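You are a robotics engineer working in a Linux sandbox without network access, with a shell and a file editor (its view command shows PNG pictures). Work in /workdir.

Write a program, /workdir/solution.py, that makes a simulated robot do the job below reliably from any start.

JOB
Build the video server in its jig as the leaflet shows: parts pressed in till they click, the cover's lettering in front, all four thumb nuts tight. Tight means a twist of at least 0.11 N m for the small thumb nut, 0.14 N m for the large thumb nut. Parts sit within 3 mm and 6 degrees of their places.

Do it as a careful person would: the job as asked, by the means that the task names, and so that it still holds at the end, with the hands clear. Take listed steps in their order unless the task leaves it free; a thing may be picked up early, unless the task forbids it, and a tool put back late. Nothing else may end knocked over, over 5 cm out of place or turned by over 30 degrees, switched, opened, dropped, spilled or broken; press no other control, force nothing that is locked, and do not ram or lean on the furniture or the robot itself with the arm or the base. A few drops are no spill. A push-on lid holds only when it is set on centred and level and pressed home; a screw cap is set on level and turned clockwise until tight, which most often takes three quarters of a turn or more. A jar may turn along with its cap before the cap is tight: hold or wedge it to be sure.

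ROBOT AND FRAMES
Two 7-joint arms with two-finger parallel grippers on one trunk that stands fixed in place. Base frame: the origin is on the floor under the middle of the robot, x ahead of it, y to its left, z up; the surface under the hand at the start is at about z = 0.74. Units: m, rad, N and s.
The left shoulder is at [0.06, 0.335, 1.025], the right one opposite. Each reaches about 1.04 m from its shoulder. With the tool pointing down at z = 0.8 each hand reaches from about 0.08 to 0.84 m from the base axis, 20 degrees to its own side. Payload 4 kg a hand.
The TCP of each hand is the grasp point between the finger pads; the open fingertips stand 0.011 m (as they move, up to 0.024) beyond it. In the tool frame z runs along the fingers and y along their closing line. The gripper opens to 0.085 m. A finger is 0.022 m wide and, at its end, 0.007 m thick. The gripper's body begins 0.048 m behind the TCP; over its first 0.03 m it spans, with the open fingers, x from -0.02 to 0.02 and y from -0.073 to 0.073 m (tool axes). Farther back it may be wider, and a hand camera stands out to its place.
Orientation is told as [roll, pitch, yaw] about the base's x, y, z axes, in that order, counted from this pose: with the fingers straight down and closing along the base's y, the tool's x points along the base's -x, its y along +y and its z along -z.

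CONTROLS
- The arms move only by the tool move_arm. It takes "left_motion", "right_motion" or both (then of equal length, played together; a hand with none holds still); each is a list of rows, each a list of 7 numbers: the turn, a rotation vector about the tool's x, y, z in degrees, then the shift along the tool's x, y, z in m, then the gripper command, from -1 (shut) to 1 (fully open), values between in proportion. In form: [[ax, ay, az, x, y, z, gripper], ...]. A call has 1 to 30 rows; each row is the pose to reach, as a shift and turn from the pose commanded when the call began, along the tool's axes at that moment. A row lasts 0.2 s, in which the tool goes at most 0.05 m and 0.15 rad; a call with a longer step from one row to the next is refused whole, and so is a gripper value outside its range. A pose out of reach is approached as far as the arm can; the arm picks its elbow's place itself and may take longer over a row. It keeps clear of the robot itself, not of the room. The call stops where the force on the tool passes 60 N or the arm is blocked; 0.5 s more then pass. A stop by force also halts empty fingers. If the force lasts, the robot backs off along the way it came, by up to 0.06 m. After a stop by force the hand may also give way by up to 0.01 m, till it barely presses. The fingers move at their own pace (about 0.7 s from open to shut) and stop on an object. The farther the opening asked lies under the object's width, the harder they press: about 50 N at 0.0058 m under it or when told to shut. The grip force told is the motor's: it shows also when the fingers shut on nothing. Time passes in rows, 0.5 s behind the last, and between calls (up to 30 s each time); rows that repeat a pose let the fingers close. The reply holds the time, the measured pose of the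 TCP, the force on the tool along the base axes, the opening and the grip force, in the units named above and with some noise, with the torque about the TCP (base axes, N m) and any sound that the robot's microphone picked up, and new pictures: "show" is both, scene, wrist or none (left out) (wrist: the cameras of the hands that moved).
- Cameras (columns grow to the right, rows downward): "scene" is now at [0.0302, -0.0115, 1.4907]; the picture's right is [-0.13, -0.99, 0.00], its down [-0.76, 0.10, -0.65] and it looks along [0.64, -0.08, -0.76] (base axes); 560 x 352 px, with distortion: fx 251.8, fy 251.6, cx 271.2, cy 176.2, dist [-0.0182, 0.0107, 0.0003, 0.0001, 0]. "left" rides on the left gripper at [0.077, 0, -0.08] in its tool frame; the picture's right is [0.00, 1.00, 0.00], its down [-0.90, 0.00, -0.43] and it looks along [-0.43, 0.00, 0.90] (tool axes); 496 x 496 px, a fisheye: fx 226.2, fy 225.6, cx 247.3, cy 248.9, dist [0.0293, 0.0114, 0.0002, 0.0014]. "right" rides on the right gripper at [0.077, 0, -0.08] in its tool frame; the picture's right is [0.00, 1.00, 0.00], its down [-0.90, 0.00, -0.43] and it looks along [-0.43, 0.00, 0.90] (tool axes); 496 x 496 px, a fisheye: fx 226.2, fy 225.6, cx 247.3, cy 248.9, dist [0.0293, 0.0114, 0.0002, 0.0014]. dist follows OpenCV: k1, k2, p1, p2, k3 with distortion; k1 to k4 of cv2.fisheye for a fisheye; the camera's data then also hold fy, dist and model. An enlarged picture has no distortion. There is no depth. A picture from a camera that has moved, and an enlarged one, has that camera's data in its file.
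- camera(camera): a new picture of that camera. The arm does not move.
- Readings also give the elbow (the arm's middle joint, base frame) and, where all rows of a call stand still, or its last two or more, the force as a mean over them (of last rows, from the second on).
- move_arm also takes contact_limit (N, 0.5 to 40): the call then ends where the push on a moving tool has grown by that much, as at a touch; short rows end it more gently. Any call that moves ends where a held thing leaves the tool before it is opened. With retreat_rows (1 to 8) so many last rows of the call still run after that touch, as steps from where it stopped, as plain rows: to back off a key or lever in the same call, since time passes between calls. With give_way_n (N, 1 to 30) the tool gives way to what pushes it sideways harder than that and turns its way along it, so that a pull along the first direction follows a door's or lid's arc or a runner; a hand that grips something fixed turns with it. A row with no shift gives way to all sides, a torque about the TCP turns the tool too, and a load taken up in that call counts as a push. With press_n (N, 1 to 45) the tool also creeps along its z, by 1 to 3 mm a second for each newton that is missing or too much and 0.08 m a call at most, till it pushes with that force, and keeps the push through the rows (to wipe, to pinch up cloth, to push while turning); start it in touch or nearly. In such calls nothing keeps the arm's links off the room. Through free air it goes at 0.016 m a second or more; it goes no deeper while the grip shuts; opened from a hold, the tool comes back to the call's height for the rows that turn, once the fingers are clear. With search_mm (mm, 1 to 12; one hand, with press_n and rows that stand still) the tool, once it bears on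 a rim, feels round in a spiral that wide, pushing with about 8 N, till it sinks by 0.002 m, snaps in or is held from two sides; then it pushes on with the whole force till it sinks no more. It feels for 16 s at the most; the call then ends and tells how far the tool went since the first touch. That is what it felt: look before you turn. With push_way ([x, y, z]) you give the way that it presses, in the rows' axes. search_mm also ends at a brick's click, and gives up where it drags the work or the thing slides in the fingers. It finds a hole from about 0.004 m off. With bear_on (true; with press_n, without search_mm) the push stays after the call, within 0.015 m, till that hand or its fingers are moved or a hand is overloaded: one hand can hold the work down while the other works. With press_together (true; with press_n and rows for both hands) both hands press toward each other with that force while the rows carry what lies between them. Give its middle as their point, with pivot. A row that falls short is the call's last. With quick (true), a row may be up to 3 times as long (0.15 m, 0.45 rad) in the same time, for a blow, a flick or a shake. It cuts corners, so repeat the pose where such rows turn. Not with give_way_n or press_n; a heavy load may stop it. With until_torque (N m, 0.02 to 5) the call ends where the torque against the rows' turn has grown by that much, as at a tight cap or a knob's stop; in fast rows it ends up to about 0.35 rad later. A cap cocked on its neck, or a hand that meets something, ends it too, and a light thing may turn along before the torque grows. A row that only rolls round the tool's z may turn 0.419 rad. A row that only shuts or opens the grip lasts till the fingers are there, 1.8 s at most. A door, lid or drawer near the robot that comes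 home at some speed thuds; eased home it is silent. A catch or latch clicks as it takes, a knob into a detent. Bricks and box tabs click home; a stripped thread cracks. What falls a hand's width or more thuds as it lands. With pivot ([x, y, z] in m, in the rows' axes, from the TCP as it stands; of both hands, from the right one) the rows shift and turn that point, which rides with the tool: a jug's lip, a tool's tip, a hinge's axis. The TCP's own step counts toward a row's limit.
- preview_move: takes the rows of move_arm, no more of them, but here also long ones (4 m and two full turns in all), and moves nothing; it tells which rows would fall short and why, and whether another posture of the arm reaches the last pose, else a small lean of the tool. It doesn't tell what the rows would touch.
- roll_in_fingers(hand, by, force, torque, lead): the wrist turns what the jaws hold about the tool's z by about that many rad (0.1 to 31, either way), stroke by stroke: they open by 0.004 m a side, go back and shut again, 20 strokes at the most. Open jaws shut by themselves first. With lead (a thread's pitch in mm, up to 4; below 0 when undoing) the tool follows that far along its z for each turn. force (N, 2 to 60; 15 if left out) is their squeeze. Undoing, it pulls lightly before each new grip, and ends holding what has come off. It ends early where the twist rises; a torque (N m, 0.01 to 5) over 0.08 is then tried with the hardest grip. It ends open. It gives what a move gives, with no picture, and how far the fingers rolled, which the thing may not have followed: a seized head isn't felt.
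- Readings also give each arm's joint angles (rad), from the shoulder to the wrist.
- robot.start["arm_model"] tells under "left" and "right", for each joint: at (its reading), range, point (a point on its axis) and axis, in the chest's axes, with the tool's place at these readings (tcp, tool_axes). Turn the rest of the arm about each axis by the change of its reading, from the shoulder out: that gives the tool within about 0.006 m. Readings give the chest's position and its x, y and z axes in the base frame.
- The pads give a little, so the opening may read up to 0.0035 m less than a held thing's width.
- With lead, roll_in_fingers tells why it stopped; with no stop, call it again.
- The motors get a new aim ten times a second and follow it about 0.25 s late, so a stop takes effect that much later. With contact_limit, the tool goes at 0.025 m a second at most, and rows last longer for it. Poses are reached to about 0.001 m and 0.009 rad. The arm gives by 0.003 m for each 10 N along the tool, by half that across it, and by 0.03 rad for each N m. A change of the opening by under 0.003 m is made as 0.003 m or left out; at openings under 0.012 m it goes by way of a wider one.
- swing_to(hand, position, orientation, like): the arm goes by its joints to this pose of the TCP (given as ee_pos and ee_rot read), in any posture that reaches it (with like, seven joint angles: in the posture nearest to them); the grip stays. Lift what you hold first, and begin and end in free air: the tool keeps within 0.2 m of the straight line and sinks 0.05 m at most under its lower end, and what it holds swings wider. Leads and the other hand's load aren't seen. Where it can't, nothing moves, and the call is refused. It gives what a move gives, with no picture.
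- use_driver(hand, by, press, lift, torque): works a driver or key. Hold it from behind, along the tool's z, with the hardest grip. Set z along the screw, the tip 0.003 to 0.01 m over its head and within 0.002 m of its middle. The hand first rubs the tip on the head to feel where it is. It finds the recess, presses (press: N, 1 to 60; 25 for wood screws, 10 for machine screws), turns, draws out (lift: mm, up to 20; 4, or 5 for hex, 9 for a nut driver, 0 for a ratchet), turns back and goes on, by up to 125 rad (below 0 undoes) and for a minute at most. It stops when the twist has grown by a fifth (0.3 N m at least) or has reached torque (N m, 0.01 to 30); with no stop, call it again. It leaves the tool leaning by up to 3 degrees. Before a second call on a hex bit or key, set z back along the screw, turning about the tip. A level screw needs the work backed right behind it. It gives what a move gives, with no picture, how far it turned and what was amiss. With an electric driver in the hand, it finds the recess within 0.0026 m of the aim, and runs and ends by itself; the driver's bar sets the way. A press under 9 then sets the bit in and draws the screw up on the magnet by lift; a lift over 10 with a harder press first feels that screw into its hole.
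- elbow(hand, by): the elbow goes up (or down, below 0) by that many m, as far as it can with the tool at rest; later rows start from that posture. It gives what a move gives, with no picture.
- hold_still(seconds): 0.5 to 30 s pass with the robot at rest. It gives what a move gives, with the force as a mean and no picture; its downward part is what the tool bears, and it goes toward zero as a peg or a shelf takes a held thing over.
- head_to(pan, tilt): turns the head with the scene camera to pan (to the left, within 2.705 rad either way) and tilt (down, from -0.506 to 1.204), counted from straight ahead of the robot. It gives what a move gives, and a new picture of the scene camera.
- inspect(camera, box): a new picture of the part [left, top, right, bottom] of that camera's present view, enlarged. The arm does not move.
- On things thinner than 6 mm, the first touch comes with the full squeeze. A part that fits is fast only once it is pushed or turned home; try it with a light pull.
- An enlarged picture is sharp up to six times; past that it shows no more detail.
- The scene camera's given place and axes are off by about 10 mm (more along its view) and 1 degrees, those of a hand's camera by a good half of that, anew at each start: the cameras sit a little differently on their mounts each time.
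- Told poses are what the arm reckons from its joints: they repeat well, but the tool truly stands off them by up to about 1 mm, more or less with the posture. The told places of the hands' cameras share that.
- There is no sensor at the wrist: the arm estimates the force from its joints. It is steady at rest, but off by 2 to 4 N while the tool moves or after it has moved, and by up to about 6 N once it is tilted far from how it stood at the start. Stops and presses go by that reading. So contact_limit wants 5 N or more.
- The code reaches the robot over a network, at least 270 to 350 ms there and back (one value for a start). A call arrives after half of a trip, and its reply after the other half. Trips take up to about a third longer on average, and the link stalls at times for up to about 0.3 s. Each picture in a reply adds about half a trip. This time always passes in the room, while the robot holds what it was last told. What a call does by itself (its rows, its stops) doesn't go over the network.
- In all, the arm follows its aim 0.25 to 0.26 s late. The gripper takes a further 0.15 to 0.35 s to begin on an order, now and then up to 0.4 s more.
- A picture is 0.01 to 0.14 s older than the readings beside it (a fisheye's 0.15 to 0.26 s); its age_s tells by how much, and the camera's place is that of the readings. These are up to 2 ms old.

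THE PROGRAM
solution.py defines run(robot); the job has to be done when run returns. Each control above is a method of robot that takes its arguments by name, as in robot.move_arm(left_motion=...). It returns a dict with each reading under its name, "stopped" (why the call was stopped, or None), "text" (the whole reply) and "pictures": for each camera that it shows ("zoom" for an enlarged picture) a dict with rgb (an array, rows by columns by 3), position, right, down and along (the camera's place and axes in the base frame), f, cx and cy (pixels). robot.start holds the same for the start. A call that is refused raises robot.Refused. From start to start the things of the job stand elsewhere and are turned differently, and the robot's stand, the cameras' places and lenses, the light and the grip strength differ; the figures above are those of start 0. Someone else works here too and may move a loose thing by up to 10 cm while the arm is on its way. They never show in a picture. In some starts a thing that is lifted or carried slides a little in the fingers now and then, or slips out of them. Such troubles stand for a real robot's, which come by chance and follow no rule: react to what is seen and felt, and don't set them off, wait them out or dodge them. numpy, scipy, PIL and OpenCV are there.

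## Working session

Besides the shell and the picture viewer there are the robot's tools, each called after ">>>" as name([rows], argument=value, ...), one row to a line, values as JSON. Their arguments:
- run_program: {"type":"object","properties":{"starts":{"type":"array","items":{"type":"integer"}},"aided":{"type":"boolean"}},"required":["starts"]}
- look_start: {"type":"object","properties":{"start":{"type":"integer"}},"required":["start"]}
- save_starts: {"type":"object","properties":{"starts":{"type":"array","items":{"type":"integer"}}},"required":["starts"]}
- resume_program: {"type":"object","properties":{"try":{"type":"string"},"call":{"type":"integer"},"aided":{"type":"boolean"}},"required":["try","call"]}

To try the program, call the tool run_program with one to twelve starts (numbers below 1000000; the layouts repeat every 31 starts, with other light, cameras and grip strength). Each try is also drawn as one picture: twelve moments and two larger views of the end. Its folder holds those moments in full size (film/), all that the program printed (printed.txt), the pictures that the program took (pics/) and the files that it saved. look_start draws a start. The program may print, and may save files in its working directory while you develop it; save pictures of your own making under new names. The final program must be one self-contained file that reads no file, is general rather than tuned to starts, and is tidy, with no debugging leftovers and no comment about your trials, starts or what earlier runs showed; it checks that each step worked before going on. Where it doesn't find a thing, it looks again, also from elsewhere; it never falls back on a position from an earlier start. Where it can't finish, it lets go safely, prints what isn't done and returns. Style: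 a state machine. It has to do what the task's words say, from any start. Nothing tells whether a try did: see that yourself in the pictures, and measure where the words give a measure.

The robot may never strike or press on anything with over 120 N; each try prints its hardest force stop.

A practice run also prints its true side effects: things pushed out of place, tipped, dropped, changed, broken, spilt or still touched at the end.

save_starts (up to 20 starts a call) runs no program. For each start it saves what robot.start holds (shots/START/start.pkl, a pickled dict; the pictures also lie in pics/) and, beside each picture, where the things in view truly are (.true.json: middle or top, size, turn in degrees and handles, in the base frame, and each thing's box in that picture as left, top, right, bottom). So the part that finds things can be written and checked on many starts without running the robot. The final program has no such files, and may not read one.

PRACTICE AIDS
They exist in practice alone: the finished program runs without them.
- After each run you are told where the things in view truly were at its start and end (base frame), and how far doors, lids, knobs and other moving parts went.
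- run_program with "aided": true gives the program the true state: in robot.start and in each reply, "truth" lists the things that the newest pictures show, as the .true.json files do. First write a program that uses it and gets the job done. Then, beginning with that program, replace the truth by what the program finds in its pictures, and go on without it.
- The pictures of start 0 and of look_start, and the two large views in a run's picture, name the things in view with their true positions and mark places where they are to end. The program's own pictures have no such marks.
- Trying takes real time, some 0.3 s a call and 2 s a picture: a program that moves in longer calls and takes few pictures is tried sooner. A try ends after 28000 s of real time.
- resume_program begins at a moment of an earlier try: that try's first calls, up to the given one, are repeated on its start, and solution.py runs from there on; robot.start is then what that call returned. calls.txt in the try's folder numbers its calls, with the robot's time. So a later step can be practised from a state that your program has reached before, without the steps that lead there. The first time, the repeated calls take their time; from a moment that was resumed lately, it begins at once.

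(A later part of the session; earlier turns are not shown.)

```bash
cd /workdir; cat src/e_fit.py src/f_find.py
```

```text
# ---------------------------------------------------------------- fitting models to pictures

COLOURS = dict(mat=(124, 142, 155), table=(185, 173, 149), green=(55, 120, 70), black=(50, 48, 48), hole=(12, 12, 12),
               cream=(190, 180, 160), white=(215, 210, 205), brass=(200, 160, 60), yellow=(225, 175, 50),
               blue=(55, 80, 150), teal=(45, 105, 105), steel=(150, 147, 140),
               label=(50, 100, 85))
TINT_FIRST = np.eye(3) - 0.75 / 3


def expected_step(a, b):
    """Which way the colour changes from paint a to paint b; zero where gloss leaves that open."""
    if a == b or a not in COLOURS or b not in COLOURS:
        return np.zeros(3)
    if 'steel' in (a, b) and not {a, b} & {'hole', 'brass', 'green', 'teal', 'label'}:
        return np.zeros(3)
    return unit(np.subtract(COLOURS[b], COLOURS[a]) @ TINT_FIRST)


def sample(image, pixels):
    flat = pixels.reshape(len(pixels), -1, 2).astype(np.float32)
    values = cv2.remap(image, flat[..., 0], flat[..., 1], cv2.INTER_LINEAR, borderMode=cv2.BORDER_REPLICATE)
    return values.reshape(pixels.shape[:-1] + image.shape[2:])


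class Outline:
    """The edges of a model that a view shows, and the steps of colour found across them."""

    def __init__(self, view, solid, T, others=None, spacing=6.0):
        self.view, eye = view, view.pose[:3, 3]
        placed = solid.at(T)
        pixel = np.linalg.norm(placed.centre.mean(0) - eye) / view.f
        points, ways, owners = placed.edges(eye, spacing * pixel)
        pixels = view.project(points)
        along = view.project(points + ways * MM) - pixels
        keep = view.holds(pixels, 4) & (np.linalg.norm(along, axis=1) > 0.25 * MM / pixel)
        points, ways, owners, pixels = points[keep], ways[keep], owners[keep], pixels[keep]
        across = unit(along[keep])[:, ::-1] * [1, -1]
        scene = placed if others is None else placed + others
        rays = view.rays(np.concatenate([pixels - 0.5 * across, pixels + 0.5 * across]))
        depth, piece, normal = (a.reshape(2, len(points), *a.shape[1:]) for a in scene.cast(eye, rays))
        paint = np.where(piece < 0, 'none', scene.paint[piece])
        ahead = np.linalg.norm(points - eye, axis=1) - depth
        own = ((piece == owners) & (np.abs(ahead) < 6 * pixel)).any(0) & (ahead < 6 * pixel).all(0)
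        differs = (paint[0] != paint[1]) | ((normal[0] * normal[1]).sum(1) < 0.8) | (ahead.min(0) < -3 * MM)
        keep = own & differs & (paint != 'hand').all(0) & (placed.paint[owners] != 'plain')
        home = inverse(T)
        self.points, self.ways = apply(home, points[keep]), ways[keep] @ home[:3, :3].T
        self.paints, self.owners = paint[:, keep].T, owners[keep]
        self.pixels, self.across = pixels[keep], across[keep]
        pairs, which = np.unique(self.paints, axis=0, return_inverse=True)
        self.expected = np.array([expected_step(a, b) for a, b in pairs]).reshape(-1, 3)[which.ravel()]

    def __len__(self):
        return len(self.points)

    def search(self, seen, reach):
        """Looks for steps of colour up to reach pixels to each side, the model standing at seen before the camera."""
        self.pixels = self.locate(seen)
        along = unit(self.locate(seen, self.ways * MM) - self.pixels)
        self.across = along[:, ::-1] * [1, -1]
        stride = max(1.0, reach / 12)
        steps = np.arange(-math.ceil(reach / stride) - 2, math.ceil(reach / stride) + 3) * stride
        grid = (self.pixels[:, None, None] + steps[:, None, None] * self.across[:, None, None]
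                + np.array([-2, 0, 2])[:, None] * along[:, None, None])
        colours = sample(self.view.smooth(0.8 * stride), grid).mean(2)
        change = colours[:, 2:] - colours[:, :-2]
        slope = np.linalg.norm(change, axis=2)
        before, middle, after = slope[:, :-2], slope[:, 1:-1], slope[:, 2:]
        contrast = middle / (colours[:, 2:-2].mean(2) + 25)
        weight = np.where((middle >= before) & (middle > after), contrast ** 2 / (contrast ** 2 + 0.1 ** 2), 0)
        weight *= np.clip(1 + 2.5 * (unit(change[:, 1:-1] @ TINT_FIRST) * self.expected[:, None]).sum(2), 0.05, 1)
        place = steps[2:-2] + 0.5 * stride * (before - after) / np.minimum(before - 2 * middle + after, -1e-6)
        best = np.argsort(-weight, axis=1)[:, :5]
        self.found = np.clip(np.take_along_axis(place, best, 1), -2 * reach, 2 * reach)
        self.weight = np.take_along_axis(weight, best, 1) * self.view.holds(self.pixels)[:, None]

    def locate(self, seen, shift=0.0):
        local = apply(seen, self.points + shift)
        return self.view.centre + self.view.f * local[:, :2] / np.maximum(local[:, 2:], 1e-3)

    def misfit(self, seen, spread):
        """For each point: how far the picture's edge lies off, and how much that counts."""
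        apart = self.found - ((self.locate(seen) - self.pixels) * self.across).sum(1)[:, None]
        share = self.weight * np.exp(-0.5 * (apart / spread) ** 2)
        total = share.sum(1) + 1e-9
        return (share * apart).sum(1) / total, total / (total + 0.25), share.max(1)

    def slopes(self, seen):
        """How the points move across their edges as the model is nudged in the camera's axes."""
        local = apply(seen, self.points)
        depth = np.maximum(local[:, 2:], 1e-3)
        push = self.view.f / depth * np.c_[self.across, -(self.across * local[:, :2] / depth).sum(1)]
        return np.c_[push, np.cross(local - seen[:3, 3], push)]


def adjust(terms, spreads, reach):
    """Least squares on edges. A term is (view, solid, others, place): place(x) gives the poses of camera and
    model for the unknowns x, which start at 0 and have these spreads. Returns x and the share of edges met."""
    spreads = np.asarray(spreads, float)
    x = np.zeros(len(spreads))

    def seen(place, x):
        camera, T = place(x)
        return inverse(camera) @ T

    widths = [reach / 2.2 ** k for k in range(6) if reach / 2.2 ** k > 0.7 * MM] + [0.5 * MM]
    for width in widths:
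        outlines = []
        for view, solid, others, place in terms:
            view.pose, T = place(x)
            scale = view.f / np.linalg.norm(T[:3, 3] - view.pose[:3, 3])
            outline = Outline(view, solid, T, others, 6.0 if width < MM else 10.0)
            if len(outline) >= 8:
                outline.search(seen(place, x), max(4.0, 1.3 * width * scale))
                outlines.append((outline, place, max(1.0, 0.5 * width * scale)))
        if not outlines:
            return x, 0.0
        for shrink in (1.0, 1.0, 0.8, 0.8, 0.6, 0.6):
            matrix, vector = np.diag(1 / spreads ** 2), -x / spreads ** 2
            for outline, place, spread in outlines:
                now = seen(place, x)
                apart, trust, _ = outline.misfit(now, max(0.9, spread * shrink))
                chain = np.stack([offset(seen(place, x + step), now) for step in np.eye(len(x)) * 1e-6], 1) / 1e-6
                slopes = outline.slopes(now) @ chain
                trust = trust * min(1.0, 100 / len(outline)) / spread ** 2
                matrix += slopes.T @ (slopes * trust[:, None])
                vector += slopes.T @ (trust * apart)
            x = x + np.linalg.solve(matrix, vector)
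    for view, _, _, place in terms:
        view.pose = place(x)[0]
    met = [outline.misfit(seen(place, x), 1.3 * spread)[2] for outline, place, spread in outlines]
    return x, float(np.concatenate(met).mean())



# ---------------------------------------------------------------- finding models by their colours

# For each paint, ranges of tone: mean and spread of log brightness, of red against blue, and of green.
TONES = dict(
    mat=[(5.02, -0.21, 0.02, 0.21, 0.05, 0.02), (4.6, -0.15, 0.02, 0.3, 0.07, 0.025)],
    table=[(5.19, 0.19, 0.03, 0.21, 0.05, 0.02), (4.8, 0.24, 0.04, 0.3, 0.07, 0.025)],
    green=[(4.72, -0.06, 0.30, 0.30, 0.07, 0.11), (4.43, -0.17, 0.56, 0.25, 0.08, 0.09),
           (4.1, -0.18, 0.36, 0.25, 0.08, 0.09)],
    black=[(3.7, -0.02, 0.01, 0.45, 0.12, 0.04), (4.45, 0.03, 0.0, 0.3, 0.06, 0.025)],
    hole=[(4.2, 0.01, 0.0, 0.8, 0.10, 0.03)],
    cream=[(5.09, 0.10, 0.02, 0.35, 0.06, 0.02)],
    white=[(5.2, 0.05, 0.03, 0.5, 0.07, 0.04)],
    brass=[(5.63, 0.03, 0.03, 0.2, 0.11, 0.04), (5.46, 0.55, 0.19, 0.19, 0.22, 0.05),
           (4.7, 0.85, 0.17, 0.48, 0.18, 0.04)],
    yellow=[(4.68, 1.0, 0.23, 0.37, 0.17, 0.06), (5.14, 0.79, 0.18, 0.2, 0.14, 0.04)],
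    blue=[(4.65, -0.52, -0.09, 0.3, 0.14, 0.025), (5.06, -0.27, -0.05, 0.16, 0.06, 0.02)],
    teal=[(4.4, -0.3, 0.11, 0.4, 0.11, 0.04), (4.06, -0.49, 0.19, 0.38, 0.08, 0.05)],
    label=[(4.1, -0.19, 0.19, 0.35, 0.08, 0.06)],
    steel=[(4.62, 0.0, 0.02, 0.35, 0.13, 0.025), (5.42, 0.01, 0.0, 0.31, 0.06, 0.02)])
PAINTS = list(TONES)
MARGIN = 200


def tone(rgb):
    red, green, blue = np.moveaxis(rgb, -1, 0)
    light = (red + green + blue) / 3 + 15
    return np.stack([np.log(light), (red - blue) / light, (green - (red + blue) / 2) / light], -1)


def likelihood(tones, paint):
    """Log likelihood of these tones for a paint, against tones of any sort."""
    ranges = [-0.5 * np.square((tones - t[:3]) / t[3:]).sum(-1) - np.log(np.prod(t[3:]) / 0.03)
              for t in np.float32(TONES[paint])]
    return np.max(ranges, 0)


def pixel_grid(low, high, count):
    us, vs = (np.linspace(a, b, 2 * count + 1)[1::2] for a, b in zip(low, high))
    return np.stack(np.meshgrid(us, vs), -1).reshape(-1, 2)


def paints_seen(view, solid, count=62):
    """The paint that the solid shows at each cell of a coarse grid over the view."""
    piece = solid.cast(view.pose[:3, 3], view.rays(pixel_grid((0, 0), view.size, count)))[1]
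    return np.where(piece < 0, 'none', solid.paint[piece]).reshape(count, count)


def colour_cast(view, seen, ground):
    """The factors that give the mat or the table its usual colour, in a view that shows mostly it there."""
    coarse = cv2.resize(view.rgb, seen.shape, interpolation=cv2.INTER_AREA)
    return np.array(COLOURS[ground]) / (np.median(coarse[seen == ground], 0) + 1)


def balanced(view, seen):
    """The picture at half size, without its camera's cast, as bright as mat and table usually are."""
    image = np.float32(cv2.resize(view.rgb, None, fx=0.5, fy=0.5, interpolation=cv2.INTER_AREA) * view.cast)
    tones = tone(cv2.resize(image, seen.shape, interpolation=cv2.INTER_AREA))
    excess = []
    for ground in ('mat', 'table'):
        usual = tone(np.array(COLOURS[ground], float))
        excess += list(tones[(seen == ground) & (np.abs(tones[..., 1] - usual[1]) < 0.08), 0] - usual[0])
    return image * np.float32(math.exp(-np.median(excess))) if len(excess) > 60 else image


class Evidence:
    """For each paint, how much better it explains each pixel of a view than the known things do."""

    def __init__(self, view, known):
        self.view, self.known, self._edges = view, known, {}
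        seen = paints_seen(view, known)
        tones = tone(balanced(view, seen))
        maps = np.stack([likelihood(tones, paint) for paint in PAINTS])

        def region(paint):
            wide = cv2.dilate(np.uint8(seen == paint), np.ones((3, 3), np.uint8))
            return cv2.resize(wide, tones.shape[1::-1], interpolation=cv2.INTER_NEAREST) > 0

        explained = np.maximum(np.max([maps[PAINTS.index(paint)] for paint in ('mat', 'table')], 0) - 3, -1.0)
        for paint in set(seen.ravel()):
            shown = {'plain': 'steel'}.get(paint, paint)
            if shown in PAINTS:
                explained = np.where(region(paint), np.maximum(explained, maps[PAINTS.index(shown)]), explained)
        self.blind = region('hand') | region('print')
        self.maps = np.tanh((maps - explained) / 3) * ~self.blind

    def novelty(self):
        """For eight directions: 0 at the edges of the known things, on the hand and on the leaflet, else 1."""
        outline = Outline(self.view, self.known, np.eye(4), spacing=3.0)
        marks = np.zeros((8, *self.view.size), np.uint8)
        u, v = np.round(outline.pixels.T).astype(int)
        for aside in (-1, 0, 1):
            marks[(direction_bins(outline) + aside) % 8, v, u] = 1
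        blind = cv2.resize(np.uint8(self.blind), self.view.size, interpolation=cv2.INTER_NEAREST)
        return np.stack([1 - (cv2.dilate(mark, np.ones((5, 5), np.uint8)) | blind) for mark in marks])

    def edges(self, slack):
        """For eight directions, by how many percent a new edge within slack pixels is plainer than is usual there.

        A blank margin takes whatever falls outside the picture."""
        if slack not in self._edges:
            kernel = np.ones((2 * slack + 1,) * 2, np.uint8)
            maps = [cv2.dilate(plain, kernel) for plain in edge_maps(self.view) * self.novelty]
            maps = [100 * (near - 0.7 * cv2.blur(near, (31 + 4 * slack,) * 2)) for near in maps]
            self._edges[slack] = np.pad(np.int8(maps), ((0, 0), (0, MARGIN), (0, MARGIN)))
        return self._edges[slack]

    def of(self, solid):
        return self.maps[[PAINTS.index(paint) for paint in set(solid.paint) & set(PAINTS)]].max(0)

    def score(self, solid, shifts, rim):
        """Summed evidence for the solid at each of these shifts, and the area that it rests on."""
        view, eye = self.view, self.view.pose[:3, 3]
        outline = view.project(solid.corners())
        border = 0.12 * np.ptp(outline, axis=0).mean()
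        low, high = outline.min(0) - border, outline.max(0) + border
        rays = view.rays(pixel_grid(low, high, 20))
        depth, piece, _ = solid.cast(eye, rays)
        inside = piece >= 0
        if not inside.any():
            return np.zeros(len(shifts)), 0.0
        around = (cv2.dilate(np.uint8(inside).reshape(20, 20), np.ones((5, 5), np.uint8)).ravel() > 0) & ~inside
        depth[around] = depth[inside].mean()
        used = inside | around
        paints = np.array([PAINTS.index({'plain': 'steel'}.get(paint, paint)) for paint in solid.paint])
        pixels = view.project(eye + rays[used] * depth[used, None] + shifts[:, None])
        u, v = np.moveaxis(np.clip(pixels, 0, view.size - 1).astype(int) // 2, -1, 0)
        values = np.where(inside[used], self.maps[paints[piece[used]], v, u], rim[v, u]) * view.holds(pixels)
        area = np.prod(high - low) / 400 * (depth[inside].mean() / view.f) ** 2
        return values.sum(1) * area, inside.sum() * area


def scan(evidences, solid, guesses, span, step):
    """Slides each guess over its level. Returns (summed evidence, mean evidence, pose), the best first."""
    shifts = lattice([span, span, 0], step)
    rims = [-0.5 * np.maximum(evidence.of(solid), 0) for evidence in evidences]
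    results = []
    for T in guesses:
        totals, areas = zip(*(evidence.score(solid.at(T), shifts, rim) for evidence, rim in zip(evidences, rims)))
        total = np.sum(totals, 0)
        results.append((total.max(), total.max() / (sum(areas) + 1e-9), shifted(T, shifts[total.argmax()])))
    return sorted(results, key=lambda result: -result[0])


@functools.lru_cache(4)
def edge_maps(view):
    """For eight directions, how plain an edge of that direction is at each pixel."""
    image = view.smooth(1.0)
    across, down = (cv2.Sobel(image, cv2.CV_32F, *order, scale=0.25) for order in ((1, 0), (0, 1)))
    xx, xy, yy = (across * across).sum(2), (across * down).sum(2), (down * down).sum(2)
    power = (xx + yy) / (image.mean(2) + 25) ** 2
    strength, angle = power / (power + 0.12 ** 2), np.arctan2(2 * xy, xx - yy)
    return np.stack([strength * np.maximum(np.cos(angle - k * math.pi / 4), 0) ** 2 for k in range(8)])


def direction_bins(outline):
    return np.round(np.arctan2(*outline.across.T[::-1]) * 8 / math.pi).astype(int) % 8


def lattice(reaches, step):
    """Points a step apart that fill a box of these half sizes."""
    axes = [np.arange(-round(reach / step), round(reach / step) + 1) * step for reach in reaches]
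    return np.stack(np.meshgrid(*axes), -1).reshape(-1, 3)


def snap(evidences, solid, T, span, swing, step=2 * MM, tilt=0.0):
    """Slides and turns the solid till its edges meet the most edges of the pictures: over its level, or with
    tilt in all ways. Returns the length that they meet there less what they miss, in radii, and that pose."""
    corners = solid.at(T).corners()
    middle = (corners.min(0) + corners.max(0)) / 2
    radius = np.linalg.norm(corners - middle, axis=1).max()
    shifts, turns = lattice([span, span, span * (tilt > 0)], step), turn(lattice([tilt, tilt, swing], step / radius))
    totals = np.zeros((len(turns), len(shifts)))
    for evidence in evidences:
        view = evidence.view
        outline = Outline(view, solid, T, evidence.known, 8.0)
        if len(outline):
            pixel = np.linalg.norm(middle - view.pose[:3, 3]) / view.f
            maps = evidence.edges(max(1, round(0.5 * step / pixel)))
            every = slice(None, None, 1 + len(outline) // 150)
            points, stride = apply(T, outline.points[every]), np.array([1, maps.shape[2]])
            slides = np.clip(view.project(points + shifts[:, None]) - view.project(points), -MARGIN / 2, MARGIN / 2)
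            slides = np.int32(np.round(slides) @ stride + direction_bins(outline)[every] * maps[0].size)
            turned = view.project((points - middle) @ turns.transpose(0, 2, 1) + middle)
            cells = np.int32(np.round(np.clip(turned, -MARGIN / 2, view.size + MARGIN / 2 - 2)) @ stride)
            met = np.array([maps.take(slides + cell).mean(1) for cell in cells]) / 100
            totals += (met - 0.12) * len(outline) * 8.0 * pixel / radius / len(evidences)
    best_turn, best_shift = np.unravel_index(totals.argmax(), totals.shape)
    return totals.max(), pose(middle + shifts[best_shift], turns[best_turn]) @ pose(-middle) @ T


# How far a thing may be from where it is expected: spreads of its shifts and of its turns.
LEVEL = (0.005, 0.005, 0.001, 0.005, 0.005, 0.1)
LOOSE = (0.005, 0.005, 0.005, 0.2, 0.2, 0.1)
LYING = (0.002, 0.002, 0.0004, 0.005, 0.005, 0.03)
HELD = (0.001, 0.0004, 0.0005, 0.004, 0.01, 0.004)
SLID = (0.003, 0.0004, 0.003, 0.004, 0.1, 0.004)
GUIDED = (0.001, 0.001, 0.003, 0.02, 0.02, 0.02)
IN_JIG = (0.001, 0.001, 1e-5, 1e-4, 1e-4, 0.005)


def fit(views, solid, T, others, reach, spreads, pivot=None):
    """How large a share of the solid's edges the views show, and its pose near T at which they do.

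    The spreads tell how far it may shift along and turn about the pivot's axes. Each camera has play along its
    line of sight, so that a thing which looks a little too large is not taken to be nearer."""
    corners = solid.at(T).corners()
    if pivot is None:
        pivot = pose(corners.mean(0))

    def placed(x):
        return pivot @ nudged(np.eye(4), x[:6]) @ inverse(pivot) @ T

    def term(index, view):
        sight = pivot[:3, 3] - view.told[:3, 3]
        axes = turn(swing_between(UP, unit(sight)))
        across = 0.3 * MM if len(views) > 1 else 0.01 * MM
        along = np.linalg.norm(sight) * 0.5 * MM / min(0.1, np.ptp(corners, axis=0).max())
        play = axes * [across, across, along]
        return (view, solid, others + view.hand,
                lambda x: (shifted(view.told, play @ x[6 + 3 * index:9 + 3 * index]), placed(x)))

    x, share = adjust([term(*pair) for pair in enumerate(views)], [*spreads] + [1.0] * 3 * len(views), reach)
    for view in views:
        view.pose = view.told
    return share, placed(x)


def ground_under(known, place, radius):
    """Points of the highest known surfaces round this place."""
    eye = np.array([place[0], place[1], 5.0])
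    rays = unit(np.c_[pixel_grid(eye[:2] - radius, eye[:2] + radius, 15), np.full(225, place[2])] - eye)
    return eye + rays * np.minimum(known.cast(eye, rays)[0], 5.0)[:, None]


def supports(known, kind, place):
    """Frames on which a part may lie at this place: level ones, and a sloping one where the ground has a step."""
    level = np.r_[place[:2], ground_under(known, place, 0.3 * kind.size[:2].min())[:, 2].max()]
    ground = ground_under(known, place, 0.7 * kind.radius) - level
    ground = ground[np.abs(ground[:, 2]) < 15 * MM]
    if len(ground) < 20 or np.ptp(ground[:, 2]) < 2 * MM:
        return [pose(level)]
    *slope, height = np.linalg.lstsq(np.c_[ground[:, :2], np.ones(len(ground))], ground[:, 2], rcond=None)[0]
    normal = unit(np.r_[np.negative(slope), 1.0])
    usual = np.median(ground[:, 2])
    return ([pose(level)] + [pose(level + UP * usual)] * int(abs(usual) > 3 * MM)
            + [pose(level + UP * (height + 2 * MM), turn(swing_between(UP, normal)))])


def laid(kind, up, yaw):
    """The pose of a part that lies on the origin with one of its own directions up."""
    rotation = turn(UP * yaw) @ turn(swing_between(up, UP))
    middle, lowest = rotation @ kind.middle, (kind.solid.corners() @ rotation[2]).min()
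    return pose(-np.array([middle[0], middle[1], lowest]), rotation)


def seeds(evidences, kind, count, by_edges):
    """Places where the pictures show the most of the part's colours, or of edges, that nothing known explains."""
    peaks = []
    for evidence in evidences:
        view, eye = evidence.view, evidence.view.pose[:3, 3]
        reach = evidence.known.cast(eye, view.pose[None, :3, 2])[0][0]
        width = max(1.5, 0.2 * kind.radius * view.f / reach)
        shown = np.maximum(evidence.of(kind.solid[:1]), 0) + 0.3 * np.maximum(evidence.of(kind.solid), 0)
        if by_edges:
            shown = np.maximum(evidence.edges(2).max(0) / 100, 0)[:2 * len(shown):2, :2 * len(shown):2]
        blurred = cv2.GaussianBlur(shown, (0, 0), width)
        tops = (blurred == cv2.dilate(blurred, np.ones((int(3 * width) | 1,) * 2, np.uint8))) & (blurred > 0.04)
        for v, u in zip(*np.nonzero(tops)):
            ray = view.rays([[2 * u + 0.5, 2 * v + 0.5]])
            depth = evidence.known.cast(eye, ray)[0][0]
            if depth < 1:
                peaks.append((blurred[v, u], eye + ray[0] * (depth + 0.5 * kind.size[2] / ray[0, 2])))
    places = []
    for _, place in sorted(peaks, key=lambda peak: -peak[0]):
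        if all(np.linalg.norm((place - other)[:2]) > 0.7 * kind.radius for other in places):
            places.append(place)
    return places[:count]


class Finder:
    """Finds a part of one kind in some views. Each find is (merit, share of edges met, pose)."""

    def __init__(self, views, kind, known, twins):
        self.evidences = [Evidence(view, known + view.hand) for view in views]
        self.kind, self.known, self.twins = kind, known, twins
        self.step, self.finds = 0.06 * kind.radius, []

    def find(self, expected, thorough):
        """All finds, the best first. A thorough search goes on by edges and tilts unless the best is plain."""
        self.by_colours()
        for T in expected:
            self.measure(T, LEVEL)
        if thorough and not (self.finds and self.finds[0][0] > 0.85 and self.finds[0][1] > 0.7):
            self.by_edges()
            for T in self.distinct(self.finds, 3) + expected:
                self.tumble(T)
            for T in self.distinct(self.finds, 1):
                self.tumble(T)
        if self.finds and UPSIDE_DOWN in map(tuple, self.kind.rests):
            middle = pose(self.kind.middle)
            self.measure(self.finds[0][2] @ middle @ spin(math.pi, ON_X) @ inverse(middle), LOOSE)
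        return self.finds

    def facing(self, place):
        """The evidence of the views that show this place best."""
        near = [e for e in self.evidences if e.view.holds(e.view.project(place), -self.kind.radius * e.view.f)]
        return sorted(near, key=lambda e: np.linalg.norm(e.view.project(place) - e.view.size / 2))[:3]

    def near(self, T):
        return self.facing(apply(T, self.kind.middle))

    def rating(self, edges, T):
        colours = scan(self.near(T), self.kind.solid, [T], 0, MM)[0][1] if self.near(T) else -1.0
        return 0.2 * math.asinh(edges) + 0.3 * colours + 0.4 * self.kind.habit(T)

    def distinct(self, rated, count):
        """The best rated poses that differ from each other."""
        poses = []
        for *_, T in sorted(rated, key=lambda entry: -entry[0]):
            if all(np.greater(self.kind.apart(T, U), (3 * self.step, 0.2)).any() for U in poses[:count]):
                poses.append(T)
        return poses[:count]

    def ways_to_lie(self, place, step):
        """For each way in which the part may lie at this place, its poses at all turns."""
        kind = self.kind
        return [[ground @ laid(kind, up, yaw) for yaw in np.arange(0, 2 * math.pi / (kind.turns if up[2] else 1), step)]
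                for ground in supports(self.known, kind, place) for up in kind.rests]

    def measure(self, T, spreads):
        kind, near, loose = self.kind, self.near(T), spreads is LOOSE
        if near:
            share, T = fit([e.view for e in near], kind.solid, T, self.known, (4 if loose else 2.5) * MM, spreads)
            if all(kind.apart(T, twin)[0] > 0.7 * kind.size.min() for twin in self.twins):
                merit = 0.5 * share + self.rating(snap(near, kind.solid, T, 0, 0, MM)[0], T) - 0.04 * loose
                self.finds = sorted(self.finds + [(merit, share, T)], key=lambda find: -find[0])

    def measure_best(self, snapped, count):
        for T in self.distinct([(self.rating(edges, T), T) for edges, T in snapped], count):
            self.measure(T, LEVEL if np.abs(self.kind.rests @ T[2, :3]).max() > 0.9999 else LOOSE)

    def by_colours(self):
        kind, guesses = self.kind, []
        for place in filter(self.facing, seeds(self.evidences, kind, 6, by_edges=False)):
            near = self.facing(place)
            for lies in self.ways_to_lie(place, np.clip(8 * MM / kind.radius, 0.1, 0.35)):
                chosen = []
                for total, _, T in scan(near, kind.solid, lies, 0.6 * kind.radius, 0.1 * kind.radius):
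                    if len(chosen) < (4 if kind.turns == 1 else 2) and all(kind.apart(T, U)[1] > 0.6 for U in chosen):
                        chosen.append(T)
                        guesses.append((total / len(near) * (1 + 5 * kind.habit(T)), T))
        span, step = max(4 * MM, 0.25 * kind.radius), np.clip(kind.radius / 25, MM, 2 * MM)
        self.measure_best([snap(self.near(T), kind.solid, T, span, 0.15, step)
                           for _, T in sorted(guesses, key=lambda guess: -guess[0])[:14]], 4)

    def by_edges(self):
        kind = self.kind
        places = seeds(self.evidences, kind, 2, by_edges=False) + seeds(self.evidences, kind, 4, by_edges=True)
        self.measure_best([snap(self.facing(place), kind.solid, T, 0.7 * kind.radius, 0.25, self.step)
                           for place in places for lies in self.ways_to_lie(place, 0.52) for T in lies], 5)

    def tumble(self, T):
        self.measure(snap(self.near(T), self.kind.solid, T, 4 * self.step, 0.12, self.step, tilt=0.3)[1], LOOSE)
```

```bash
cd /workdir; cat src/k_kin.py src/l_plan.py; cat src/n_setup.py
```

```text
# ---------------------------------------------------------------- reach

class Kinematics:
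    """An arm as shoulder, elbow and wrist: enough to tell what it reaches. Takes one pose or a stack of them."""

    SWIVELS = np.radians([20, 35, 50, 65])[:, None]

    def __init__(self, start, name):
        model = start['arm_model'][name]
        chest = pose(start['chest position'], np.array(start['chest axes']).T)
        points = apply(chest, model['point'])
        axes = np.array(model['axis']) @ chest[:3, :3].T
        tool = chest @ pose(model['tcp'], np.array(model['tool_axes']).T)
        self.side = 1.0 if name == 'left' else -1.0
        self.shoulder = points[1]
        self.upper = np.linalg.norm(points[3] - points[1])
        self.fore = np.linalg.norm(points[5] - points[3])
        self.hand = np.linalg.norm(tool[:3, 3] - points[5])
        self.bend_limit = model['range'][5][1]
        self.roll_limit = model['range'][6][1]
        self.roll_sense = np.sign(axes[6] @ tool[:3, 2])
        self.roll_zero = 0.0
        self.roll_zero = model['at'][6] - self._wrist(tool, unit(points[5] - points[3])[None])[1][0]

    def _wrist(self, T, forearms):
        x, y, z = np.moveaxis(forearms @ T[..., :3, :3], -1, 0)
        return np.arctan2(np.hypot(x, y), z), wrap(self.roll_zero - self.roll_sense * np.arctan2(-x, y))

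    def joints(self, T):
        """Spare reach, and the last two joints for a few places of the elbow."""
        span = (T[..., :3, 3] - self.hand * T[..., :3, 2] - self.shoulder)[..., None, :]
        length = np.linalg.norm(span, axis=-1, keepdims=True)
        spare = self.upper + self.fore - length[..., 0, 0]
        length = np.minimum(length, self.upper + self.fore - 1e-4)
        along = unit(span)
        upward = unit(UP - along * along[..., 2:])
        outward = self.side * np.cross(upward, along)
        ahead = (self.upper ** 2 - self.fore ** 2 + length ** 2) / (2 * length)
        radius = np.sqrt(np.maximum(self.upper ** 2 - ahead ** 2, 0.0))
        elbows = ahead * along + radius * (np.cos(self.SWIVELS) * upward + np.sin(self.SWIVELS) * outward)
        return (spare, *self._wrist(T, unit(length * along - elbows)))

    def margin(self, T):
        """Above 0 where the pose is in reach, 1 where it is reached with ease."""
        spare, bend, roll = self.joints(T)
        wrist = np.minimum.reduce([(self.bend_limit - 0.08 - bend) / 0.3, (bend - 0.3) / 0.3,
                                   (self.roll_limit - 0.12 - np.abs(roll)) / 0.4])
        return np.minimum.reduce([(spare - 0.008) / 0.03, (0.47 - spare) / 0.05, np.sort(wrist)[..., -2],
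                                  np.ones_like(spare)])

    def roll(self, T):
        return self.joints(T)[2][1]

    def within_reach(self, T):
        """The pose, leaning away from the shoulder as far as the arm needs to get there."""
        axis = unit(np.cross(T[:3, 3] - self.shoulder, UP))
        for _ in range(40):
            if self.joints(T)[0] > 0.01:
                break
            T = nudged(T, np.r_[0, 0, 0, 0.015 * axis])
        return T


# ---------------------------------------------------------------- choosing grasps

PAD_HALF_WIDTH = 11 * MM
SPARE_SPOTS = [(x, y) for x in (-190, -140, -30, 10, 70, 120) for y in range(-300, 301, 50)]


class Grasps:
    """The ways to hold one kind of part: poses of the tool in the part's frame, with their widths and costs.

    A card held edgewise can swing in the fingers, so that it is better carried that way than pressed in."""

    def __init__(self, kind):
        turned = kind.alike(np.eye(4))[:max(1, kind.turns // 2)]
        found = [(T @ tool @ side, width, cost, block.half.min() < MM) for axis, block in kind.grips
                 for tool, width, cost in self._on(kind, axis, block.centre[0], block.half[0])
                 for T in (turned if axis < 2 else turned[:1]) for side in (spin(0), spin(math.pi))]
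        self.tools, self.widths, self.costs, self.edgewise = (np.array(column) for column in zip(*found))

    @staticmethod
    def _on(kind, axis, centre, half):
        """The cost grows as the patch under the pads gets smaller, shallower, or farther from their middle or the part's."""
        closing, width = np.eye(3)[axis], 2 * half[axis]
        others = [k for k in range(3) if k != axis]
        face = np.zeros((900, 3))
        face[:, others] = pixel_grid(-half[others], half[others], 30)
        jaws = gripper(width + 6 * MM)
        for angle in np.radians(np.arange(0, 360, 7.5)):
            z = turn(closing * angle) @ np.eye(3)[others[1]]
            x = np.cross(closing, z)
            along, across = face @ z, face @ x
            step = max(4 * MM, across.max() / 5)
            count = min(4, int(across.max() / step + 0.5))
            for slide in np.arange(-count, count + 1) * step:
                under = np.abs(across - slide) < PAD_HALF_WIDTH
                for bite in np.array([2.3, 3.5, 5, 7, 9, 13, 20]) * MM:
                    depth = along[under].min() + bite
                    patch = face[under & (along < depth)]
                    tool = pose(centre + slide * x + (depth - tip_depth(width)) * z, np.c_[x, closing, z])
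                    spread, aside = np.linalg.norm(patch.std(0)) + 1e-6, (patch.mean(0) @ x - slide) / PAD_HALF_WIDTH
                    lever = np.linalg.norm((centre + patch.mean(0) - kind.middle)[:2])
                    if bite < np.ptp(along) + 4 * MM and jaws.at(tool).clearance(kind.solid, 2 * MM) > MM:
                        yield tool, width, 2 * MM / spread + 3 * MM / bite + aside ** 2 + lever / 0.04


class Move:
    """One part's way from where it lies to a target, in one hand."""

    def __init__(self, hand, tool, width, target):
        self.hand, self.tool, self.width, self.target = hand, tool, width, target
        self.in_hand, self.share, self.setbacks = inverse(tool), 0.0, 0


class Target:
    """A pose for a part, in the server or set aside, and from how high above it the part comes straight down."""

    def __init__(self, T, rise, aside=False, cost=0.0, coaxial=False):
        self.pose, self.rise, self.aside, self.cost, self.coaxial = T, rise, aside, cost, coaxial


def strain(hand, tools, rise, easy_tilt):
    """The cost of reaching each of these poses and the one above it."""
    tilt = np.arccos(np.clip(-tools[:, 2, 2], -1, 1))
    cost = np.full(len(tools), np.inf)
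    usable = tilt < 1.35 * easy_tilt
    above = tools[usable].copy()
    above[:, 2, 3] += rise
    margin = np.minimum(hand.kinematics.margin(tools[usable]), hand.kinematics.margin(above))
    cost[usable] = np.where(margin > 0, 0.5 * (1 - margin) ** 2 + (tilt[usable] / easy_tilt) ** 2, np.inf)
    return cost


def hidden_share(eye, points, scene):
    return (scene.cast(eye, unit(points - eye))[0] < np.linalg.norm(points - eye, axis=1) - 0.015).mean()


def flips(T):
    """How many quarter turns a part at this pose is from standing upright."""
    return round(math.acos(np.clip(T[2, 2], -1, 1)) / (math.pi / 2))


def places_aside(kind, source, kit, scene):
    """Three lists of targets on free ground near by: nearer to upright, on another side, and lying as before."""
    spots = []
    for x, y in SPARE_SPOTS:
        place = apply(kit, np.array([x, y, 0]) * MM)
        ground = ground_under(scene, place, kind.radius + 15 * MM)[:, 2]
        if np.ptp(ground) < MM and abs(ground[0] - place[2]) < 10 * MM:
            spots.append((np.linalg.norm(place - source[:3, 3]), np.r_[place[:2], ground[0]]))
    lists = [], [], []
    for up in np.r_[kind.rests, -kind.rests[kind.rests[:, 2] == 0]]:
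        lies = [laid(kind, up, yaw) for yaw in np.arange(12) * math.pi / 6]
        gain = flips(source) - flips(lies[0])
        if gain >= 0:
            lists[0 if gain else 1 + int(up @ source[2, :3] > 0.7)].extend(
                Target(pose(place) @ T, 25 * MM, True, distance)
                for distance, place in sorted(spots, key=lambda spot: spot[0])[:3] for T in lies)
    return lists


def free_turn(hand, nut, kind, scene):
    """A long clockwise stroke on a nut at this pose, with a deep bite if there is room: first pose and angle."""
    width, step = 2 * kind.grips[0][1].half[0, 1], 0.05
    jaws = gripper(width) + gripper(width + 7 * MM)
    for bite in (7.5 * MM, 3.9 * MM):
        above = pose(nut[:3, 3] + UP * (kind.size[2] - bite + tip_depth(width)), TOOL_DOWN)
        tools = np.array([above @ spin(angle) for angle in np.arange(0, 4 * math.pi, step)])
        (length, last), run = (0, 0), 0
        for index, margin in enumerate(hand.kinematics.margin(tools)):
            run = run + 1 if margin > 0.3 and jaws.at(tools[index]).clearance(scene, 3 * MM) > 0.3 * MM else 0
            length, last = max((length, last), (run, index))
        angle = min(4.9, (length - 5) * step)
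        if angle > 1.5:
            break
    return tools[last] @ spin(-((length - 1) * step + angle) / 2), angle


def thumb_pose(hand, part, scene):
    """Where the shut fingertips bear on the middle of a part, their seam across its length; or None."""
    middle = part.centre()
    top = np.r_[middle[:2], ground_under(part.solid(), middle, 2 * MM)[:, 2].max() + tip_depth(0)]
    length = part.pose[:3, part.kind.size[:2].argmax()]
    tools = np.array([pose(top, tool_rotation(yaw)) for yaw in np.arange(24) * math.pi / 12])
    rooms = np.array([gripper(0.0).at(shifted(tool, -4 * MM * UP)).clearance(scene, 8 * MM) for tool in tools])
    costs = (strain(hand, tools, 0.02, 1.0) + np.abs(tools[:, :3, 0] @ length) + 3 * MM / np.maximum(rooms, 1e-6)
             + 0.05 * np.abs(hand.kinematics.joints(tools)[2][:, 1] - hand.reading('joint angles')[6]))
    return tools[costs.argmin()] if costs.min() < 5 else None


def plan_move(hands, grasps, source, targets, scene, limit, failures=()):
    """The cheapest Move under the limit that is in reach and clear of the scene at both ends, or None.

    It costs more to pick in a way that has failed before."""
    options, picks = [], source @ grasps.tools
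    for hand in hands:
        picking = grasps.costs + strain(hand, picks, 12 * MM, 0.8)
        for failed_hand, failed_pick in failures:
            picking += 0.5 * (failed_hand is hand) * ((picks[:, :3, :3] * failed_pick[:3, :3]).sum((1, 2)) > 2.7)
        usable = np.nonzero(picking < np.inf)[0]
        tools = grasps.tools[usable]
        for target in targets:
            placing = strain(hand, target.pose @ tools, target.rise, 0.95 if target.aside else 0.45)
            costs = picking[usable] + placing + target.cost + grasps.edgewise[usable] * (1 if target.aside else 7.5)
            if target.coaxial:
                costs[(tools[:, 2, 2] > -0.9999) | (np.abs(tools[:, :2, 3]).max(1) > 0.1 * MM)] = np.inf
            options += [(cost, index, hand, target) for cost, index in zip(costs, usable) if cost < np.inf]

    def tightness(tool, width, play, most_lift):
        """At a cost, the fingertips may graze the ground, or let a part go a little above it."""
        jaws = gripper(width) + gripper(width + 2 * play)
        for lift in np.arange(0, most_lift + MM, 2 * MM):
            room = jaws.at(shifted(tool, lift * UP)).clearance(scene, 8 * MM)
            if room > 1.2 * MM:
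                return 1.2 * MM / room + lift / (2.5 * MM)
            if room + most_lift - lift < 1.2 * MM:
                break
        return np.inf

    best, least, at_source = None, limit, {}
    for cost, index, hand, target in sorted(options, key=lambda option: option[0]):
        if cost + 0.3 >= least:
            break
        tool, width = grasps.tools[index], grasps.widths[index]
        if index not in at_source:
            at_source[index] = tightness(picks[index], width, 4 * MM, 2 * MM)
            if at_source[index] < np.inf:
                eye = apply(picks[index], hand.mount[:3, 3]) + 0.025 * UP
                at_source[index] += 0.6 * hidden_share(eye, source[None, :3, 3] + 0.01 * UP, scene)
        if cost + at_source[index] < least:
            cost += at_source[index] + tightness(target.pose @ tool, width, 3 * MM, 6 * MM * target.aside)
            if cost < least:
                best, least = Move(hand, tool, width, target), cost
    note('cost', least)
    return best


# ---------------------------------------------------------------- finding the kit and tuning the cameras

TABLE_LEVEL = 0.74


def find_kit(picture):
    """Roughly where the chassis stands, from the blue mat in a picture of the scene camera; or None."""
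    view, cell = View(picture, camera_pose(picture)), 4 * MM
    mat_size = 2 * MAT.half[0]
    xs, ys = np.arange(0.15, 1.2, cell), np.arange(-0.9, 0.9, cell)
    ground = np.stack(np.meshgrid(xs, ys, [TABLE_LEVEL + mat_size[2]]), -1)[:, :, 0]
    pixels = view.project(ground)
    tones, seen = tone(sample(view.smooth(0.5), pixels)), view.holds(pixels)
    tones -= np.median(tones[seen], 0)
    blue = seen & (np.abs(tones - [-0.1, -0.42, -0.01]) < [0.6, 0.2, 0.06]).all(-1)
    blue = cv2.morphologyEx(np.uint8(blue), cv2.MORPH_OPEN, np.ones((3, 3), np.uint8))
    _, labels = cv2.connectedComponents(cv2.dilate(blue, np.ones((9, 9), np.uint8)))
    if not blue.any():
        return None
    points = ground[(labels == np.bincount(labels[blue > 0]).argmax()) & (blue > 0)]
    centre, size, angle = cv2.minAreaRect(np.float32(points[:, :2]))
    if np.abs(np.sort(size) - mat_size[:2]).max() > 0.05:
        return None
    yaw = wrap(2 * math.radians(angle + 90 * (size[0] > size[1]))) / 2
    return pose([*centre, ground[0, 0, 2]]) @ spin(yaw) @ pose(-MAT.centre[0] * [1, 1, 0])


def tuning_poses(hand, kit):
    """Six poses from which the hand's camera sees the chassis, turned and leaning differently."""
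    side, outward = hand.kinematics.side, unit((kit[:3, 3] - hand.kinematics.shoulder) * [1, 1, 0])
    for yaw, lean in ((1.57, 0.4), (0, 0.4), (0, 0), (1.57, 0), (3.14, 0), (-1.57, 0)):
        rotation = tool_rotation(math.atan2(outward[1], outward[0]) + side * (yaw + 0.3), np.cross(outward, UP) * lean)
        yield pose(kit[:3, 3] - rotation @ (hand.mount[:3, 3] + (0.25 + 0.1 * lean) * SIGHT), rotation)


def tune(views, told_mount, kit, level=None):
    """Where the camera truly sits on its hand, where the chassis stands, and the share of its edges met."""
    mount = told_mount
    for span in (0.04, 0.008, 0.003):
        sights, shares = [], []
        for view in views:
            view.pose = view.told = view.tool @ mount
            ground = (MAT + TABLE).at(kit)
            T = snap([Evidence(view, ground + view.hand)], CHASSIS.solid, kit, span, 1.6 * span,
                     3 * MM if span > 0.01 else 2 * MM)[1]
            share, T = fit([view], CHASSIS.solid, T, ground, min(0.008, 0.6 * span),
                           (0.005, 0.005, 0.03, 0.02, 0.02, 0.03))
            sights.append((view.tool, inverse(view.told) @ T))
            shares.append(share)

        def misfits(x, start=kit):
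            camera, T = told_mount @ nudged(np.eye(4), x[:6]), nudged(start, x[6:])
            rows = [offset(inverse(tool @ camera) @ T, seen) / [3e-4, 3e-4, 6e-4, 0.003, 0.003, 0.002]
                    for tool, seen in sights]
            touched = 0.0 if level is None else (T[2, 3] - level) / 1e-4
            return np.concatenate(rows + [x[:6] / [0.008, 0.008, 0.008, 0.012, 0.012, 0.012], T[2, :2] / 0.002,
                                          [touched]])

        x = least_squares(misfits, np.zeros(12), loss='soft_l1', f_scale=2, x_scale=1e-3).x
        mount, kit = told_mount @ nudged(np.eye(4), x[:6]), nudged(kit, x[6:])
    return mount, kit, float(np.median(shares))
```

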